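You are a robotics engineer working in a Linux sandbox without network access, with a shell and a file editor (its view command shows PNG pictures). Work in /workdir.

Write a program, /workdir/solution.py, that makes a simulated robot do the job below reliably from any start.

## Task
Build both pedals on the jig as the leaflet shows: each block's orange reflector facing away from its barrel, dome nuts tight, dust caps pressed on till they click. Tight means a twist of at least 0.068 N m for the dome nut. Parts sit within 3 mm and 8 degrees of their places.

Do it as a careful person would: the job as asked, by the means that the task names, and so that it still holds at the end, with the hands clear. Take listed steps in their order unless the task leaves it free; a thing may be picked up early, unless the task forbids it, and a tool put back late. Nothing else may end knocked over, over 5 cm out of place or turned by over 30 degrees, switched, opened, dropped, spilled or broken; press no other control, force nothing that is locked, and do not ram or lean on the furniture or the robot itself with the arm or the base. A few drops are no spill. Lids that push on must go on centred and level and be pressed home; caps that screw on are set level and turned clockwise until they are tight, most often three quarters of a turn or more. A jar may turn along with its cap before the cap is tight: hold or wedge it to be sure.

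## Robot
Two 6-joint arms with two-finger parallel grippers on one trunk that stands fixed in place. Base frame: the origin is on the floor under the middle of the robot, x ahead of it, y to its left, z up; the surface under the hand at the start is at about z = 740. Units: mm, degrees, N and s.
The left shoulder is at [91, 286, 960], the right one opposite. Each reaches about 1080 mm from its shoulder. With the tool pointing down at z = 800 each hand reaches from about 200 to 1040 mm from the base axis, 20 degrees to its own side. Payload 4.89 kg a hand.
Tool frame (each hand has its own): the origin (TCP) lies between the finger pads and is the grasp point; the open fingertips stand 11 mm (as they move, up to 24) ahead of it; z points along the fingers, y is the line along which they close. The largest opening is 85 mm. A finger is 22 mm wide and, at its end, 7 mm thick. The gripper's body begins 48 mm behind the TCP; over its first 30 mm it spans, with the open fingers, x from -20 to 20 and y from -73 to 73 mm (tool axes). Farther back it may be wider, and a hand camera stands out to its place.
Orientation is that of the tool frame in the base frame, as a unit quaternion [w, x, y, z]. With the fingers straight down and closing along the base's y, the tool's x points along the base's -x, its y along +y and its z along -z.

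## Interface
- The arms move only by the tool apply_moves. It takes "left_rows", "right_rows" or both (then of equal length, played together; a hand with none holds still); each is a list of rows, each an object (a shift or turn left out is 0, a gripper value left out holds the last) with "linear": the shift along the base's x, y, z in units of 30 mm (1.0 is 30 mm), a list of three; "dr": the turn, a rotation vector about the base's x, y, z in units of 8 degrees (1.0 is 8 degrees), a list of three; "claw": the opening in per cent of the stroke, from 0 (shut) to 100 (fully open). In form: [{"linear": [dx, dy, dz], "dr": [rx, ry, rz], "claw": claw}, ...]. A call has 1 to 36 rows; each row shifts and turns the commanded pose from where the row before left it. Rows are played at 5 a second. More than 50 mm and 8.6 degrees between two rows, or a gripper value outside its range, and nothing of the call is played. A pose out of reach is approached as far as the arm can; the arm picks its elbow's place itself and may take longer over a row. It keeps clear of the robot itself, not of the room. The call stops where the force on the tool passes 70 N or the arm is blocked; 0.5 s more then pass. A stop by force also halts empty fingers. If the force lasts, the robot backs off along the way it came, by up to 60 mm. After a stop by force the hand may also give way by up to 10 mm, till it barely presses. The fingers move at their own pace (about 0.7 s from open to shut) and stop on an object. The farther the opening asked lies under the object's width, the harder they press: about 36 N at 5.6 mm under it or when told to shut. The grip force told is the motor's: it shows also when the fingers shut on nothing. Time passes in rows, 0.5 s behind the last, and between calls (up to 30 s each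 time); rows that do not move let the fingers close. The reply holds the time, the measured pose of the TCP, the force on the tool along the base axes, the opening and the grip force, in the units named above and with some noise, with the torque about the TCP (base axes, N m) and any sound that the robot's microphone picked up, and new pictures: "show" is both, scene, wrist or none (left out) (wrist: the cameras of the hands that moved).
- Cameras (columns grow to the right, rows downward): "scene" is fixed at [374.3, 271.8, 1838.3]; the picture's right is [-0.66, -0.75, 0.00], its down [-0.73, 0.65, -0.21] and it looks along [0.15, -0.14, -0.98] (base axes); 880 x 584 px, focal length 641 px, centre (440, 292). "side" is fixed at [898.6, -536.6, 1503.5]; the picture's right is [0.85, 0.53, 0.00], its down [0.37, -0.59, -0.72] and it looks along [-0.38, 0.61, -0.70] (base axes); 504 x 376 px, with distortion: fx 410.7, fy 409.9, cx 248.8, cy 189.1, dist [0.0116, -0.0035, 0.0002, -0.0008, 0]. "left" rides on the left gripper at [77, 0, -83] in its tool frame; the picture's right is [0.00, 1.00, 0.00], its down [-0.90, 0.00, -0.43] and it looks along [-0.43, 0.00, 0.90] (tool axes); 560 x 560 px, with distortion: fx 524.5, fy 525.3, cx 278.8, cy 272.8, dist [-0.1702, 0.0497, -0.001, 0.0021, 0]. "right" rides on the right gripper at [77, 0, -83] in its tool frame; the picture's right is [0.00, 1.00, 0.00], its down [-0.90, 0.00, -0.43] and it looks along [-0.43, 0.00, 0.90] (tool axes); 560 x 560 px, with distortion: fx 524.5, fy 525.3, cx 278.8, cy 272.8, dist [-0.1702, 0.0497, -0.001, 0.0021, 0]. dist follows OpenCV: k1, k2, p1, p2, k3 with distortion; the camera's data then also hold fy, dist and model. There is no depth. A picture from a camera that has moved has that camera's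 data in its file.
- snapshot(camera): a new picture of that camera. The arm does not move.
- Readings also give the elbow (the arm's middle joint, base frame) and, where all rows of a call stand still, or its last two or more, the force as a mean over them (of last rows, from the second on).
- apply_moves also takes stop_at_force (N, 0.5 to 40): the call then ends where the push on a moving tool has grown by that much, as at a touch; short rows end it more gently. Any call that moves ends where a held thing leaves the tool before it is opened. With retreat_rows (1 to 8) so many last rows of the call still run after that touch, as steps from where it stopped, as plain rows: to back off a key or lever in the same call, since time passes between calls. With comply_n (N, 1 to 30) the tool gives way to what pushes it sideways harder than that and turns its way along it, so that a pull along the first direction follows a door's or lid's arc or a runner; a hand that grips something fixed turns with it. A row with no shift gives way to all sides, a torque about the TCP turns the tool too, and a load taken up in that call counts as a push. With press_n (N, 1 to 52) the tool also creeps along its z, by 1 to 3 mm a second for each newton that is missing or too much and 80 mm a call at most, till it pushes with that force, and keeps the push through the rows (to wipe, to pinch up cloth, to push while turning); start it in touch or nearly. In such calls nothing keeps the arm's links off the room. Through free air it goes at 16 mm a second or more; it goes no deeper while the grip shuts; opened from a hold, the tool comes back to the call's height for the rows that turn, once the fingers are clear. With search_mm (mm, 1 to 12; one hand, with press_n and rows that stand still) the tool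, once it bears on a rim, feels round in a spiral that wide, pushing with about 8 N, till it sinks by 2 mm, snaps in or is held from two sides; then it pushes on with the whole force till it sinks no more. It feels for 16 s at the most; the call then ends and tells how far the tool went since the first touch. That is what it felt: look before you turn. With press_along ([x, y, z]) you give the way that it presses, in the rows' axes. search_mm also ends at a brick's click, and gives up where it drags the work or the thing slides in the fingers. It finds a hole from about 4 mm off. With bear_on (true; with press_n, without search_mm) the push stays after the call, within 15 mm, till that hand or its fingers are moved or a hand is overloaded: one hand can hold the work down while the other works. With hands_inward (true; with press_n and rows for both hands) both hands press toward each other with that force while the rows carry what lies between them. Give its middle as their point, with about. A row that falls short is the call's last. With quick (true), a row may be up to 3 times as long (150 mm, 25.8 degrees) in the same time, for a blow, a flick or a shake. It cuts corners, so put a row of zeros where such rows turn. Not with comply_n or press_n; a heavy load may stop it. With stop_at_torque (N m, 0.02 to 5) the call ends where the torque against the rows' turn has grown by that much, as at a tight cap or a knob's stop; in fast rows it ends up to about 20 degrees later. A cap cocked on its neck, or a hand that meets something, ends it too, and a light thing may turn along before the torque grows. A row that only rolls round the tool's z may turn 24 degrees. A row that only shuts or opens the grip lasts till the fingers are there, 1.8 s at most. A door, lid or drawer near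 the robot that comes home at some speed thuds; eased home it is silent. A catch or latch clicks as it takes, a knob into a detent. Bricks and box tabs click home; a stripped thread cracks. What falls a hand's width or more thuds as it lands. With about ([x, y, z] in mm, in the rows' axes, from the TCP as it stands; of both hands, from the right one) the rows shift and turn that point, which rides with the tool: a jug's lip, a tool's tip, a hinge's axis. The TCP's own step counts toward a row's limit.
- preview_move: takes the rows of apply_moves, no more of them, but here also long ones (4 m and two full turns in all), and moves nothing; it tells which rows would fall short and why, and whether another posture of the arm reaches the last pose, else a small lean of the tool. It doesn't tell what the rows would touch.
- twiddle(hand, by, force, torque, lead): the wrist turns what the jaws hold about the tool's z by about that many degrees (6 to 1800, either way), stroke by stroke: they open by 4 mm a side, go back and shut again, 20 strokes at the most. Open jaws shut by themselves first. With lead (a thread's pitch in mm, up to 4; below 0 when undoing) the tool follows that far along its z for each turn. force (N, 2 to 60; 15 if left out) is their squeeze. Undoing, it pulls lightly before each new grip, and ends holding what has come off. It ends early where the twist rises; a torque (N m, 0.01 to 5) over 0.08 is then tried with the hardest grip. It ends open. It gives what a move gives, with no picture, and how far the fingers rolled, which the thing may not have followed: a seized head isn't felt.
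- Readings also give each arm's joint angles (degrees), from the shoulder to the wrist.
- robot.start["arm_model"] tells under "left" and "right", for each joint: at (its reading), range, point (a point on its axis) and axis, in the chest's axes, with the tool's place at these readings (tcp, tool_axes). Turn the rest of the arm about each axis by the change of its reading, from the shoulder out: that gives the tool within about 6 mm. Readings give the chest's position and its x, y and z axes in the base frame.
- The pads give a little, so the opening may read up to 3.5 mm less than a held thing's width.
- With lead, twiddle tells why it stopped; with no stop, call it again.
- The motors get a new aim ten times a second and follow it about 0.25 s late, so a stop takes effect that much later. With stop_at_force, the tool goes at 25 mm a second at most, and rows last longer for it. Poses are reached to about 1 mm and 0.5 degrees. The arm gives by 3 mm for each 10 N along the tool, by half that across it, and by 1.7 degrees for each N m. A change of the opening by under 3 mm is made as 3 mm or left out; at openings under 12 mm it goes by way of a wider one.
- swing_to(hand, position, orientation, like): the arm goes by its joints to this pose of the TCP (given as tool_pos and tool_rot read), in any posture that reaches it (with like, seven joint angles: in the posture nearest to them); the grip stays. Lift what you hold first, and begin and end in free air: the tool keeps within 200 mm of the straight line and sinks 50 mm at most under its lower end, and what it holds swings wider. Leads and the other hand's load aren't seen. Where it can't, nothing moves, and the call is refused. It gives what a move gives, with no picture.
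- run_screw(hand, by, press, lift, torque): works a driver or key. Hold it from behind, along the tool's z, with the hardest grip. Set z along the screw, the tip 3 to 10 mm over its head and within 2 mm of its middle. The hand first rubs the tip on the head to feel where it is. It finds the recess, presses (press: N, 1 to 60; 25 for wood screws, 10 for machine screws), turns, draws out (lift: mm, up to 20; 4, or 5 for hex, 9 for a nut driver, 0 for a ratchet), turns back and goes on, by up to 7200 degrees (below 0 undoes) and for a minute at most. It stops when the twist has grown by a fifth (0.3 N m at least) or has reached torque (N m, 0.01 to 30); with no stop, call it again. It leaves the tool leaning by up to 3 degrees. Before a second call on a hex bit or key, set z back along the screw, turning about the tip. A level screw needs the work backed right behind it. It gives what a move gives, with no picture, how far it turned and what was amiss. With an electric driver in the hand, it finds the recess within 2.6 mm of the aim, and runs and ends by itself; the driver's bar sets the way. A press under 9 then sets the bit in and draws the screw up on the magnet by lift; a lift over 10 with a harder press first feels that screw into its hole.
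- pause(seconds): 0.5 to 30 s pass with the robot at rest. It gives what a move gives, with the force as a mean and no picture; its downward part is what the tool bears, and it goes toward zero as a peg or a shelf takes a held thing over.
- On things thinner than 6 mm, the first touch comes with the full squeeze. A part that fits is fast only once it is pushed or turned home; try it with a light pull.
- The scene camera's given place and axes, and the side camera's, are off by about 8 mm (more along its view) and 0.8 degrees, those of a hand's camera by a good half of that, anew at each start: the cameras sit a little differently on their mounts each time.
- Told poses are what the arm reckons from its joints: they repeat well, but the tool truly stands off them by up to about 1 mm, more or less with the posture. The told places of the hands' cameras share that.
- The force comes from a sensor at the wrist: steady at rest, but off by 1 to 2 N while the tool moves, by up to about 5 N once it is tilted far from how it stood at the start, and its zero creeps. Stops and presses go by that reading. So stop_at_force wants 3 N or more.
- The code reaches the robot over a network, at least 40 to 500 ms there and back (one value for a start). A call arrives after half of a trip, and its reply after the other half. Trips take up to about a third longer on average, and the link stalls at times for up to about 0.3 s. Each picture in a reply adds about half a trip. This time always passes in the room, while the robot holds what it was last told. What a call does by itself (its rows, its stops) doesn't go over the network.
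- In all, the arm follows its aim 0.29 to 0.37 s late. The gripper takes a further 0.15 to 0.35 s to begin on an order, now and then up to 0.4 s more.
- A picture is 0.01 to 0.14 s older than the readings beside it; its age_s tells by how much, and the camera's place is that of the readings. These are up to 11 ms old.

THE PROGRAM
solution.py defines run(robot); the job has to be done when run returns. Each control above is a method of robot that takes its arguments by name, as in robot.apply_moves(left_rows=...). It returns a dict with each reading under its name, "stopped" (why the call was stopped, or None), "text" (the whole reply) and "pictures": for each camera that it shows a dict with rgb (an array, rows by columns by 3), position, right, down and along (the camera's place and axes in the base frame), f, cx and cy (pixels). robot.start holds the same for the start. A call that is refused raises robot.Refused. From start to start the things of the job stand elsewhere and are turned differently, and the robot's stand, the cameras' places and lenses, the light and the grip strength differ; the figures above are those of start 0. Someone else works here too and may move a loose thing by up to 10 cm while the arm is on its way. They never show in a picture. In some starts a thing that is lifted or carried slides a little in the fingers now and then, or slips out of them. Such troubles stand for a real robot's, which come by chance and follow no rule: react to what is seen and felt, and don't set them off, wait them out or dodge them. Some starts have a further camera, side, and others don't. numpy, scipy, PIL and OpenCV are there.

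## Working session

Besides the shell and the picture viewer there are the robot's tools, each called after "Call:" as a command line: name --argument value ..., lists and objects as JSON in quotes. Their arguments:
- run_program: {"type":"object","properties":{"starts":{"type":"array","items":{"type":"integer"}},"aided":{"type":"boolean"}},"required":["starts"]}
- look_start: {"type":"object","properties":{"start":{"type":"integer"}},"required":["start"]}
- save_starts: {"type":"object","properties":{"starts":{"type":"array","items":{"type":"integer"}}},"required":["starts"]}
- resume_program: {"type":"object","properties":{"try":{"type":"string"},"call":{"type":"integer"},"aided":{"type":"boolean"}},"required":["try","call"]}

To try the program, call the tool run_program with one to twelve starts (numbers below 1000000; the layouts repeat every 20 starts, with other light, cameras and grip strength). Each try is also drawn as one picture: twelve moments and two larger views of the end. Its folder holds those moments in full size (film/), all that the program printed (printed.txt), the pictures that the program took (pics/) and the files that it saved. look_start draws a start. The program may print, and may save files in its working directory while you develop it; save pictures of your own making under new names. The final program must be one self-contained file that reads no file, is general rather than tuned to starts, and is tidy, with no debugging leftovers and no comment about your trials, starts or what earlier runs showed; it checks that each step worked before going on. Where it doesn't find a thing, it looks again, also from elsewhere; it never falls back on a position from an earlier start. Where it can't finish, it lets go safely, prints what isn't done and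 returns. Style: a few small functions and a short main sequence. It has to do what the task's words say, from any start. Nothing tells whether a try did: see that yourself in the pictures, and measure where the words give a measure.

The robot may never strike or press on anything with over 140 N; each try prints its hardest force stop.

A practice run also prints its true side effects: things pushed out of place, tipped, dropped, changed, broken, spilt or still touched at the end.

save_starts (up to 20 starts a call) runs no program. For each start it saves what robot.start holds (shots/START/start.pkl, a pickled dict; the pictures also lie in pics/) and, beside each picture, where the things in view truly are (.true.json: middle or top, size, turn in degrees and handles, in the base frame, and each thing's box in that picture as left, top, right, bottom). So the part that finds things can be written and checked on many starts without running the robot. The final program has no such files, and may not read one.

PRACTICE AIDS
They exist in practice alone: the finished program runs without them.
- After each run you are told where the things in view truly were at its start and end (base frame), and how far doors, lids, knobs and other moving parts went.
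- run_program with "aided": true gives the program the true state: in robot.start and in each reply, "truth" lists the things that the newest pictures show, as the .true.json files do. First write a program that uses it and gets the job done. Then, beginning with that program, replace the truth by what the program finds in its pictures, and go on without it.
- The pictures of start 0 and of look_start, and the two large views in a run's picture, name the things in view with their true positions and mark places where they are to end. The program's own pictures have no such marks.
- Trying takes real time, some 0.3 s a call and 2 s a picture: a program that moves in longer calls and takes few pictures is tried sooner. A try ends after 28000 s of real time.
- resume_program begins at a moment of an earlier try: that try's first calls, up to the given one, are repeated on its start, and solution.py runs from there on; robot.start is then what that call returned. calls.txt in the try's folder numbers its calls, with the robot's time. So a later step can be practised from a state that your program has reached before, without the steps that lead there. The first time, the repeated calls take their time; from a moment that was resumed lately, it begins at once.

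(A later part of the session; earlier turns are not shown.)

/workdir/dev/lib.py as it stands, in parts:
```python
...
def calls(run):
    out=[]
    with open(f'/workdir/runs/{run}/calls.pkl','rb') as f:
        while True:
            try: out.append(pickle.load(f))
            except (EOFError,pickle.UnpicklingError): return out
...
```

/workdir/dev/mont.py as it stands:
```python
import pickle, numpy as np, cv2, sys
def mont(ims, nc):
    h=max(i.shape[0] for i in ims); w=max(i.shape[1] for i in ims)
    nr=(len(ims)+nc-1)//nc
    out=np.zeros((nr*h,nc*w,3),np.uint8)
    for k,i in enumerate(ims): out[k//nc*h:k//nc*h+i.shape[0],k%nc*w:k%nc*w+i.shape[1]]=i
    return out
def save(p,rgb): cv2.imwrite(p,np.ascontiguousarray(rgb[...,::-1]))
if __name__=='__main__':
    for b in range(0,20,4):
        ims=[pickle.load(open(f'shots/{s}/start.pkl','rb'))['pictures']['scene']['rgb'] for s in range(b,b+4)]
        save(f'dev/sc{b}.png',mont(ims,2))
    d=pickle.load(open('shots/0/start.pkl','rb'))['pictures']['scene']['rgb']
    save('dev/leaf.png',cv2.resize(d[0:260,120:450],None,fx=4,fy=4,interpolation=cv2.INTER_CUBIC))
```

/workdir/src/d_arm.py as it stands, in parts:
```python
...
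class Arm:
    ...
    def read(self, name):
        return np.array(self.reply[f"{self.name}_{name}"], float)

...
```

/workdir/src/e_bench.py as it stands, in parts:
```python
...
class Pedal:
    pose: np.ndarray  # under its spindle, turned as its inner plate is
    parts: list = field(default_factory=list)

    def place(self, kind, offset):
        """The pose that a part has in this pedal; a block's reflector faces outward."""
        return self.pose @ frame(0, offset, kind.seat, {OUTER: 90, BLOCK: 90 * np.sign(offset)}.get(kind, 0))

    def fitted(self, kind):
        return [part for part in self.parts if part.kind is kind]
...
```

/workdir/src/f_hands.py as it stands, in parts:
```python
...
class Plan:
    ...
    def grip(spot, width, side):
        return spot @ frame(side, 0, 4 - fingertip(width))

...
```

View /workdir/dev/a.png

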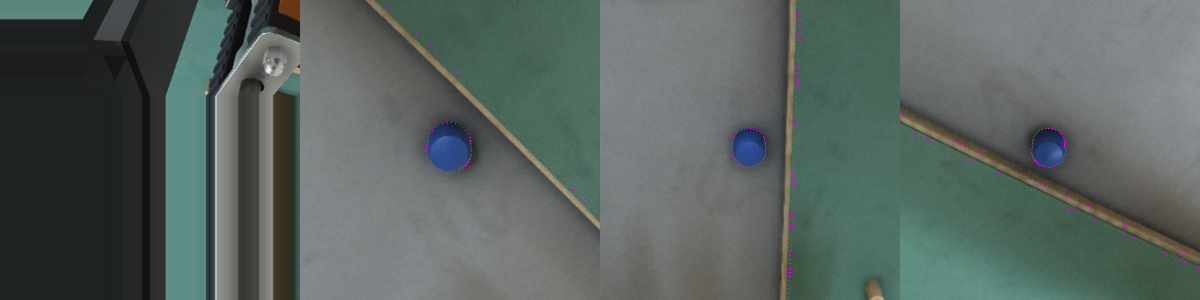

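```bash
cd /workdir/runs && grep -v -e "seen block" -e "seen dust" 015_start80/log.txt | sed -n 3,19p | cut -c1-100; echo ==82; grep -v -e "seen block" -e "seen dust" -e "seen barrel" 015_start82/log.txt | awk '/^DROP/{n=NR} {a[NR]=$0} END{for(i=n;i<n+42;i++) print a[i]}' | sed 's/inner plate/IP/; s/  */ /g' | cut -c1-75
```

```text
    recheck bearing 0.95 [-0.6  0.2  0. ]
DROP bearing 3 8 [-84.  71. 195.]
TROUBLE injected 208.4
    seen bearing [-158.   78.] 0.95 [-158.   78.    4.] 0
    recheck bearing 0.96 [-0. -0.  0.]
    on bearing (0, 0) -4.1 [ 0.  -0.5]
  seated bearing left 271.1 0.84 [-0.4 75.1  0. ]
    recheck bearing 0.9 [-0.4 -0.6  0.1]
DROP bearing 7 8 [  0. -74. 194.]
TROUBLE injected 298.1
    seen bearing [-0. 75.] 0.79 [-0. 75. 43.] 8
  aside bearing [ -0.  74.  39. 172.   0.   8.]
    recheck bearing 0.91 [-0.1 -0.5  0.1]
    seen bearing [-145.    1.] 0.95 [-145.    1.    3.] 0
    recheck bearing 0.93 [-0.5 -0.9 -0. ]
    on bearing (0, 0) 68.7 [-0.3 -0.7]
    on bearing (1.3, 0) 67.2 [-1.4 -0.4]
==82
DROP IP 7 12 [-54. 45. 258.]
TROUBLE injected 2253.5
 seen IP [-82. 31.] 0.82 [-82. 31. 43.] 0
 recheck IP 0.83 [ 0.1 0.1 -0.1]
 on IP (0, 0) -0.6 [0.3 0. ]
 seated IP left 2312.6 0.8 [-0. 75.2 -0.2]
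 aside IP [-169. 412. -8. 16. -83. 73.]
 recheck IP 0.42 [ 1. -2.6 -0. ]
TROUBLE the IP is not in the fingers 2327.2
 seen IP [-162. 381.] 0.38 [-155. 379. -5.] 76
 seen IP [-149. 398.] 0.36 [-168. 368. -8.] 85
 seen IP [-244. 316.] 0.33 [-241. 315. -12.] 85
 seen IP [ 91. -28.] 0.36 [136. 38. 11.] 67
 seen IP [-170. 378.] 0.37 [-167. 369. -12.] 90
 seen IP [ 44. 666.] 0.21 [ 54. 652. 48.] 115
 seen IP [-18. 456.] 0.3 [-57. 455. -6.] 97
 seen IP [-90. 456.] 0.31 [-139. 404. 14.] 123
 seen IP [-23. 397.] 0.23 [-88. 410. 23.] 75
 seen IP [-170. -379.] 0.36 [-169. -368. -9.] 87
 seen IP [ 85. -167.] 0.35 [ 90. -167. 9.] 91
 seen IP [ 85. -381.] 0.4 [ 87. -379. -8.] 84
 seen IP [-155. -394.] 0.35 [-168. -368. -12.] 91
 seen IP [ 5. -397.] 0.21 [ 12. -409. 24.] 66
 seen IP [-170. -222.] 0.21 [-156. -224. -3.] 111
 aside IP [ 130. -379. -13. 52. -80. -51.]
 recheck IP 0.24 [0.1 0.5 0. ]
TROUBLE the IP is not where it was 3101.2
 seen IP [ 91. -237.] 0.46 [ 87. -232. -8.] 85
 seen IP [ 93. -381.] 0.38 [ 98. -365. -4.] 76
 seen IP [ 179. -274.] 0.35 [ 176. -261. 0.] 78
 seen IP [ 85. -167.] 0.37 [ 88. -167. 9.] 96
 seen IP [-170. -379.] 0.36 [-155. -378. -5.] 76
 seen IP [ 96. -365.] 0.39 [ 98. -364. -3.] 74
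 seen IP [-156. -394.] 0.36 [-169. -367. -7.] 85
 seen IP [ 5. -396.] 0.21 [ 13. -409. 25.] 67
 seen IP [ 33. -397.] 0.36 [ 100. -365. -4.] 76
 seen IP [-169. 379.] 0.37 [-168. 369. -12.] 90
 seen IP [ 94. -33.] 0.31 [147. -35. 32.] 18
 seen IP [-21. 455.] 0.29 [-59. 456. -7.] 98
 seen IP [ 44. 666.] 0.24 [ 48. 654. 46.] 120
 seen IP [-20. 397.] 0.23 [-87. 410. 22.] 77
 seen IP [181. 225.] 0.37 [176. 221. -15.] 91
```

```bash
cd /workdir/dev && cat > epi.py <<'E'
"""Episodes of a stress run: from each loss to the next good grip. Writes a light index of the calls."""
from lib import *
import os,re
def light(run):
    f=f'/workdir/dev/cache/{run}.light.pkl'
    if not os.path.exists(f):
        out=[]
        with open(f'/workdir/runs/{run}/calls.pkl','rb') as h:
            while True:
                at=h.tell()
                try: n,kw,r=pickle.load(h)
                except (EOFError,pickle.UnpicklingError): break
                out.append((n,kw,{**r,'pictures':bool(r.get('pictures')),'at':at}))
        pickle.dump(out,open(f,'wb'))
    return pickle.load(open(f,'rb'))
def full(run,L,i):
    with open(f'/workdir/runs/{run}/calls.pkl','rb') as h: h.seek(L[i][2]['at']); return pickle.load(h)
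def episodes(run):
    L=light(run); clocks=np.array([c[2]['clock'] for c in L]); lines=open(f'../runs/{run}/log.txt').read().splitlines(); out=[]
    for j,l in enumerate(lines):
        if l.startswith('DROP'): out.append(dict(kind=l[5:].split(' [')[0].rsplit(' ',2)[0],t0=float(lines[j+1].split()[-1]),line=j,troubles=[],drags=0))
        elif out and 'injected' not in l:
            if l.startswith('TROUBLE'): out[-1]['troubles'].append(l)
            if l.startswith('  drag'): out[-1]['drags']+=1
    for e,n in zip(out,out[1:]+[dict(t0=clocks[-1])]): e['t']=n['t0']-e['t0']; e['call']=int(np.argmin(abs(clocks-e['t0'])))
    return L,out
if __name__=='__main__':
  for s in sys.argv[2:]:
    run=f'{sys.argv[1]}_start{s}'; L,E=episodes(run)
    print(s,' '.join(f"{e['kind'].split()[-1][:3] if 'plate' not in e['kind'] else e['kind'][:3]}@{e['call']}:{e['t']:.0f}s"+(f"/T{len(e['troubles'])}" if e['troubles'] else '')+(f"/D{e['drags']}" if e['drags'] else '') for e in E))
E
timeout 580 python epi.py 015 80 82 83 84 85 86 87 90 97
```

```text
80 bea@71:90s bea@108:191s inn@177:132s inn@214:46s inn@232:107s inn@269:188s inn@325:93s inn@362:144s inn@403:143s inn@444:118s inn@483:630s bar@604:127s bar@641:172s bar@697:181s bar@757:106s
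82 bea@71:78s bea@108:79s inn@145:1560s/T1 inn@439:120s inn@476:41s inn@494:188s inn@552:15610s/T21/D2
83 bea@78:89s bea@115:88s inn@152:134s inn@189:209s inn@239:46s inn@257:137s inn@295:161s inn@354:184s inn@399:57s inn@419:141s inn@458:58s inn@478:81s bar@499:134s bar@536:115s bar@573:115s bar@612:104s
84 bea@65:87s bea@102:87s inn@139:132s inn@176:47s inn@194:130s inn@231:131s inn@268:79s inn@289:244s inn@354:56s inn@374:124s inn@415:358s/T3 inn@501:4152s/T7/D3 bar@1264:127s bar@1301:113s bar@1338:139s bar@1377:195s
85 blo@188:161s blo@233:209s blo@301:128s blo@340:193s blo@405:79s blo@427:2413s/T2/D3 blo@977:189s blo@1023:150s out@1072:1015s/T6/D3 out@1379:129s out@1416:12347s/T16/D99
86 blo@193:326s blo@267:304s blo@351:139s blo@392:237s blo@460:60s blo@482:283s blo@564:78s blo@584:419s out@685:1738s/T2/D16 out@999:490s/T3/D1 out@1165:11875s/T16/D99
87 nut@386:161s nut@435:360s nut@545:238s nut@624:11456s/T12/D12 nut@3903:12855s/T7/D21 nut@7501:978s/T2
90 nut@319:146s nut@368:304s nut@468:102s nut@509:75s nut@537:231s nut@614:882s/T2/D2 nut@897:11775s/T14/D14 nut@4620:162s nut@4673:5640s/T10/D14 cap@6424:145s cap@6467:46s cap@6485:97s cap@6531:131s cap@6570:54s cap@6590:53s
97 nut@334:177s nut@396:18234s/T17/D31 nut@6056:156s nut@6107:1316s/T3/D1 nut@6529:274s nut@6620:590s/T4/D1 nut@6807:2055s/T5/D1
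```

```bash
cd /workdir && ls && ls src dev && wc -l src/*.py && cat src/a_*.py src/b_*.py
```

```text
dev
pics
runs
shots
solution.py
src
src_old
src_old2
start0
dev:
F0.npy
F1.npy
a.png
b.png
base.py
build.py
cache
cases.py
collect.py
drop.py
drops.py
ed.py
epi.py
fake.py
fit1.py
fit2.py
fit3.py
fit4.py
inj.py
inject.py
leaf.png
lib.py
log.py
mont.py
rec.py
replay.py
sc0.png
sc12.png
sc16.png
sc4.png
sc8.png
t1.py
t10.py
t11.py
t12.py
t13.py
t14.py
t15.py
t16.py
t17.py
t18.py
t19.py
t2.py
t20.py
t21.py
t22.py
t23.py
t24.py
t25.py
t26.py
t27.py
t28.py
t29.py
t3.py
t30.py
t31.py
t32.py
t33.py
t34.py
t35.py
t36.py
t37.py
t38.py
t39.py
t4.py
t40.py
t5.py
t6.py
t7.py
t8.py
t9.py
tr.py
vis.py

src:
a_geometry.py
b_parts.py
c_vision.py
d_arm.py
e_bench.py
f_hands.py
  206 src/a_geometry.py
   83 src/b_parts.py
  297 src/c_vision.py
  183 src/d_arm.py
  205 src/e_bench.py
  435 src/f_hands.py
 1409 total
"""Builds two pedals on the jig, step by step as the leaflet shows.

Every part is found by matching the edges of its model to the hand cameras' pictures. A part is
measured again in the fingers, lowered on to its spindle or rod by feel, and checked by eye.
Lengths are in mm and angles in degrees; a pose is a 4 x 4 matrix, in the base frame unless said.
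"""
from contextlib import suppress
from dataclasses import dataclass, field, replace
from functools import lru_cache
from itertools import islice, product

import cv2
import numpy as np
from numpy.linalg import inv, norm
from scipy.optimize import least_squares
from scipy.spatial import ConvexHull
from scipy.spatial.transform import Rotation


class Trouble(Exception):
    """A step did not work; it is tried again after a fresh look."""


# ---------------------------------------------------------------- poses

def frame(x=0.0, y=0.0, z=0.0, yaw=0.0, pitch=0.0, roll=0.0):
    pose = np.eye(4)
    pose[:3, 3] = x, y, z
    if yaw or pitch or roll:
        pose[:3, :3] = Rotation.from_euler("ZYX", [yaw, pitch, roll], degrees=True).as_matrix()
    return pose


def unpack(pose):
    """The six numbers that frame() would make this pose from."""
    r = pose[:3, :3]
    angles = np.arctan2([r[1, 0], -r[2, 0], r[2, 1]], [r[0, 0], np.hypot(r[0, 0], r[1, 0]), r[2, 2]])
    return np.r_[pose[:3, 3], np.degrees(angles)]


def put(pose, points):
    return np.asarray(points) @ pose[:3, :3].T + pose[:3, 3]


def raised(pose, by):
    return frame(z=by) @ pose


def grid(xs, ys=(0.0,), zs=(0.0,)):
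    return np.array(list(product(xs, ys, zs)), float)


def span(half, step):
    return np.arange(-half, half + step / 2, step)


def wrap(angle, period=360.0):
    return (angle + period / 2) % period - period / 2


DOWN = np.diag([-1.0, 1.0, -1.0, 1.0])  # the tool pointing down, its camera toward the robot
UP = np.array([0.0, 0.0, 1.0])


# ---------------------------------------------------------------- models

def ring(radius, z, x=0.0, y=0.0, n=24):
    a = np.arange(n) * 2 * np.pi / n
    return np.c_[x + radius * np.cos(a), y + radius * np.sin(a), np.full(n, float(z))]


def lathe(profile, x=0.0, y=0.0, n=24):
    """Corners of a round solid with this profile of (radius, height)."""
    return np.vstack([ring(radius, z, x, y, n) for radius, z in profile])


def slab(size_x, size_y, bottom, top, x=0.0, y=0.0, fillet=0.0):
    """Corners of a box, its upright edges rounded."""
    cores = grid([x - size_x / 2 + fillet, x + size_x / 2 - fillet],
                 [y - size_y / 2 + fillet, y + size_y / 2 - fillet], [bottom, top])
    return np.vstack([core + ring(fillet, 0, n=16 if fillet else 1) for core in cores])


def sampled(edges, step):
    """Rows of point, stroke, the faces on both sides and sharpness, along edges (end, end, face, face, sharp)."""
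    rows = []
    for a, b, *faces, sharp in edges:
        n = int(np.ceil(norm(b - a) / step))
        rows += [np.r_[a + (b - a) * (i + 0.5) / n, (b - a) / n, *faces, sharp] for i in range(n)]
    return np.array(rows)


def hull_edges(hull):
    normals = hull.equations[:, :3]
    for i, k in product(range(len(normals)), range(3)):
        j, ends = hull.neighbors[i, k], hull.points[hull.simplices[i, [k - 1, k - 2]]]
        if i < j and normals[i] @ normals[j] < 0.9999:
            yield *ends, normals[i], normals[j], normals[i] @ normals[j] < 0.55


class Shape:
    """Convex solids, and loops (corners, facing) drawn on them, sampled along their edges and in their cores."""

    def __init__(self, solids, loops=(), step=3.0):
        hulls = [ConvexHull(corners) for corners in solids]
        rows = [sampled(hull_edges(hull), step) for hull in hulls]
        self.corners = np.vstack(solids)
        self.centre = (self.corners.min(0) + self.corners.max(0)) / 2
        self.solids = [(np.unique(hull.equations.round(5), axis=0), hull.min_bound, hull.max_bound) for hull in hulls]
        self.core = np.vstack([0.7 * row[::3, :3] + 0.15 * (low + high) for row, (_, low, high) in zip(rows, self.solids)])
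        rows += [sampled(((a, b, facing, facing, True) for a, b in zip(corners, np.roll(corners, 1, 0))), step)
                 for corners, facing in loops]
        self.points, self.strokes, self.face_a, self.face_b, sharp = np.hsplit(np.vstack(rows), [3, 6, 9, 12])
        self.sharp = sharp[:, 0] > 0

    def hides(self, eye, points):
        """Which of the points this shape hides from the eye."""
        hidden = np.zeros(len(points), bool)
        low, high = np.minimum(points.min(0), eye), np.maximum(points.max(0), eye)
        for planes, solid_low, solid_high in self.solids:
            if (solid_low < high).all() and (solid_high > low).all() and (planes[:, :3] @ eye > -planes[:, 3]).any():
                a, b = (p @ planes[:, :3].T + planes[:, 3] + 0.2 for p in (points, eye))
                t = a / np.where(a == b, 1e-9, a - b)
                hidden |= np.where(a > b, t, 0).max(1).clip(0) < np.where(a <= b, t, 1).min(1).clip(None, 1)
        return hidden

    def outline(self, eye):
        """Indices of the edge points that show as edges from the eye."""
        a, b = (((eye - self.points) * face).sum(1) > 0 for face in (self.face_a, self.face_b))
        shown = np.flatnonzero((a ^ b) | (a & b & self.sharp))
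        return shown[~self.hides(eye, self.points[shown])]

    def distance(self, points, far):
        """How near the points come to the shape (below 0: inside), up to far."""
        for planes, low, high in self.solids:
            near = points[((points > low - far) & (points < high + far)).all(1)]
            if len(near):
                far = min(far, (near @ planes[:, :3].T + planes[:, 3]).max(1).min())
        return far


@dataclass(eq=False)
class Thing:
    shape: Shape
    pose: np.ndarray
    kind: "Kind" = None

    @property
    def centre(self):
        return put(self.pose, self.shape.centre)

    @property
    def bottom(self):
        return put(self.pose, self.shape.corners)[:, 2].min()

    @property
    def upright(self):
        return self.pose[2, 2] > np.cos(np.radians(5))

    def moved(self, motion):
        return replace(self, pose=motion @ self.pose)

    def turned(self, yaw=0.0, pitch=0.0, roll=0.0):
        """The thing turned about its middle."""
        return self.moved(frame(*self.centre, yaw, pitch, roll) @ frame(*-self.centre))

    def grounded(self):
        """The thing on the plane z = 0, with its middle over the origin."""
        return self.moved(frame(*-self.centre[:2], -self.bottom))

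    def overlaps(self, others):
        return any(other.shape.distance(put(inv(other.pose) @ self.pose, self.shape.core), 0) < 0 for other in others)


def clearance(thing, others, far=20.0):
    """The least distance between a thing and any of the others, up to far."""
    for other in others:
        relative = inv(other.pose) @ thing.pose
        corners = put(relative, thing.shape.corners)
        if ((corners.min(0) < other.shape.corners.max(0) + far).all()
                and (corners.max(0) > other.shape.corners.min(0) - far).all()):
            far = other.shape.distance(np.vstack([corners, put(relative, thing.shape.points)]), far)
            far = thing.shape.distance(put(inv(relative), other.shape.points), far)
    return far


def fingertip(gap):
    """How far the fingertips stand ahead of the TCP at this opening."""
    return np.sqrt(57.15 ** 2 - (gap / 2 - 6) ** 2) - 33.15


@lru_cache(None)
def gripper(gap):
    """The hand and wrist in the tool frame, at this opening."""
    tip, half = fingertip(gap), gap / 2
    solids = [slab(40, 84, -104, -48), lathe([(39, -190), (39, -103)], n=8), lathe([(62, -300), (62, -190)], n=8),
              slab(26, 34, -120, -83, -46), slab(34, 32, -118, -85, 84)]
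    for side in (-1, 1):
        pad = slab(22, 7, tip - 38, tip, 0, half + 3.5)
        links = np.vstack([slab(30, 30, tip - 50, tip - 38, 0, half + 17), slab(38, 64, -90, -70, 0, 42)])
        solids += [s * [1, side, 1] for s in (pad, slab(15, 6, tip - 38, tip - 6, 0, half + 10), links)]
    return Shape(solids, step=6)


def hand_at(tool, gap):
    return Thing(gripper(round(gap)), tool)


# ---------------------------------------------------------------- the kit

TABLE_HEIGHT, BOARD_THICKNESS = 740.0, 14.0
BOARD_SIZE, BOARD_MIDDLE = np.array([326.0, 810.0]), np.array([-37.0, 0.0])
JIG_TOP, SPINDLE_Y, SPINDLE_TOP = 32.0, 75.0, 141.0
ROD_Y, ROD_TOP = 31.0, 134.5
SPINDLE = [(5.5, 36), (5.5, SPINDLE_TOP - 4), (2.8, SPINDLE_TOP)]
JIG = Thing(Shape([slab(60.4, 250, 27, JIG_TOP)]
                  + [lathe(p, 0, y) for y in (-SPINDLE_Y, SPINDLE_Y) for p in (SPINDLE, [(9, 30), (9, 39.5)])]
                  + [slab(7, 10.5, 30, 52.5, x, y) for x in (-17.7, 17.7) for y in (-102.8, 102.8)], step=4), frame())
PLINTH = Thing(Shape([slab(89.5, 259, 0, 29)], step=6), frame())
RESTS = Thing(Shape([solid * [1, side, 1] for side in (-1, 1) for solid in (
    *(slab(50, 8, 0, 8, x, y) for x, y in ((-80, 208), (-80, 242), (80, 205), (80, 255))),
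    *(slab(9.5, 39, 0, 8, x, 78) for x in (-51.3, 51.3)), slab(39, 7, 0, 8, 0, 137),
    *(lathe([(r, 0), (r, h)], x, y, 8) for r, h, x, y in (
        (9, 7, -125, 70), (4.5, 16, -125, 70), (4.5, 8, -150, 200), (4.5, 8, -150, 260),
        (2.5, 15, 0, 200), (2.5, 15, 0, 265), (5, 22, 80, 340))))], step=4), frame())
ROOM = Thing(Shape([slab(*BOARD_SIZE, -40, 0, *BOARD_MIDDLE), slab(3000, 3000, -60, -BOARD_THICKNESS),
                    slab(40, 3000, -60, 900, 380)], step=200), frame())  # the board, the table and the wall
LEAFLET = Thing(Shape([np.vstack([slab(150, 421, -15, -14, 220), slab(4, 421, 243, 244, 290)])], step=8), frame())
OPEN = np.array([-145.0, 0.0, 0.0])  # a spot of the board where there is room
SUPPORTS = (JIG_TOP, (0, 0), (70, 255)), (0.0, BOARD_MIDDLE, BOARD_SIZE), (-BOARD_THICKNESS, (0, 0), (700, 1300))


def support(x, y, margin=0.0):
    """The height of the jig, the board or the table at this spot."""
    return next((level for level, middle, size in SUPPORTS
                 if (abs(np.subtract((x, y), middle)) < np.divide(size, 2) + margin).all()), -BOARD_THICKNESS)


@dataclass(eq=False)
class Kind:
    """A kind of part. Its frame lies in the middle of its underside; the jaws close along its y."""
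    name: str
    shape: Shape
    paint: str  # its colour, see View.paint
    width: float  # between the jaws
    grip: float  # height of the fingertips on it
    period: float  # the turn after which it is gripped the same; 0 for a round part
    seat: float  # height of its underside in the finished pedal
    offsets: tuple = (0,)  # its places along the pedal, from the spindle; those off the middle are on a rod
    early: float = 0.0  # how far above its seat the hand lets go of it
    rests: tuple = ()  # where it waits on the left half of the board, as (x, y, z, yaw)
    lying: tuple = ()  # its other stable attitudes, as (pitch, roll)
    plain: float = 0.42  # the least match at which it counts as seen


ROD = [(3, 2), (3, 86), (1.6, 87.5)]
BARREL_END = [(11, 0), (11, 11), (8, 21)]
DOME = [(4.8, 5)] + [(4.8 * np.cos(a), 8.2 + 4.8 * np.sin(a)) for a in np.radians([0, 22, 44, 66, 85])]
REFLECTOR = grid([12.5], span(4, 4), np.linspace(14, 58, 8))


def holes(height, *circles):
    """The rims of upright holes (radius, x) through a part."""
    return [(ring(radius, z, x), UP if z else -UP) for z in (0, height) for radius, x in circles]


BEARING = Kind("bearing", Shape([lathe([(11.8, 0), (11.8, 7)], n=32)], holes(7, (5.9, 0))),
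               "brass", 24, 0.0, 0, 39.5, early=38, rests=((-125, 70, 7, 0),))
INNER = Kind("inner plate", Shape([slab(26, 88, 0, 4, fillet=7)] + [lathe(ROD, 0, y, 12) for y in (-ROD_Y, ROD_Y)],
                                  holes(4, (6.1, 0))),
             "steel", 68, 71.0, 180, 47.0, rests=((80, 230, 8, 0),), lying=((97, 0),))
BARREL = Kind("barrel", Shape([lathe(BARREL_END), lathe([(9, 5), (9, 67)]), lathe([(r, 72 - z) for r, z in BARREL_END])],
                              holes(72, (6, 0))),
              "steel", 22, 55.0, 0, 51.0, lying=((90, 0),))
BLOCK = Kind("block", Shape([slab(24, 24.5, 0, 72, fillet=1.5)], holes(72, (3.5, 0))),
             "black", 24.5, 52.0, 90, 51.0, (ROD_Y, -ROD_Y), lying=((90, 0),))
OUTER = Kind("outer plate", Shape([slab(88, 26, 0, 4, fillet=7)], holes(4, (6.1, 0), (3.5, ROD_Y), (3.5, -ROD_Y))),
             "steel", 26, -1.5, 180, 123.0, rests=((-80, 225, 8, 90),))
NUT = Kind("dome nut", Shape([lathe([(5.77, 0), (5.77, 7)], n=6), lathe(DOME)], step=1.5),
           "steel", 10, 1.3, 60, 127.0, (ROD_Y, -ROD_Y), early=5, rests=((-150, 200, 8, 0), (-150, 260, 8, 0)),
           lying=((0, 90),), plain=0.25)
CAP = Kind("dust cap", Shape([lathe([(10.4, 0), (10.4, 13.7), (7.8, 17)], n=32)], [(ring(6, 0), -UP)]),
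           "blue", 21, 5.0, 0, 127.5, early=2, lying=((90, 0), (180, 0)))
STEPS = (BEARING, INNER, BARREL, BLOCK, OUTER, NUT, CAP)


def on_rests(kind):
    """Parts of this kind, one on each of its rests."""
    return [Thing(kind.shape, frame(x, side * y, z, yaw), kind) for (x, y, z, yaw), side in product(kind.rests, (1, -1))]
```

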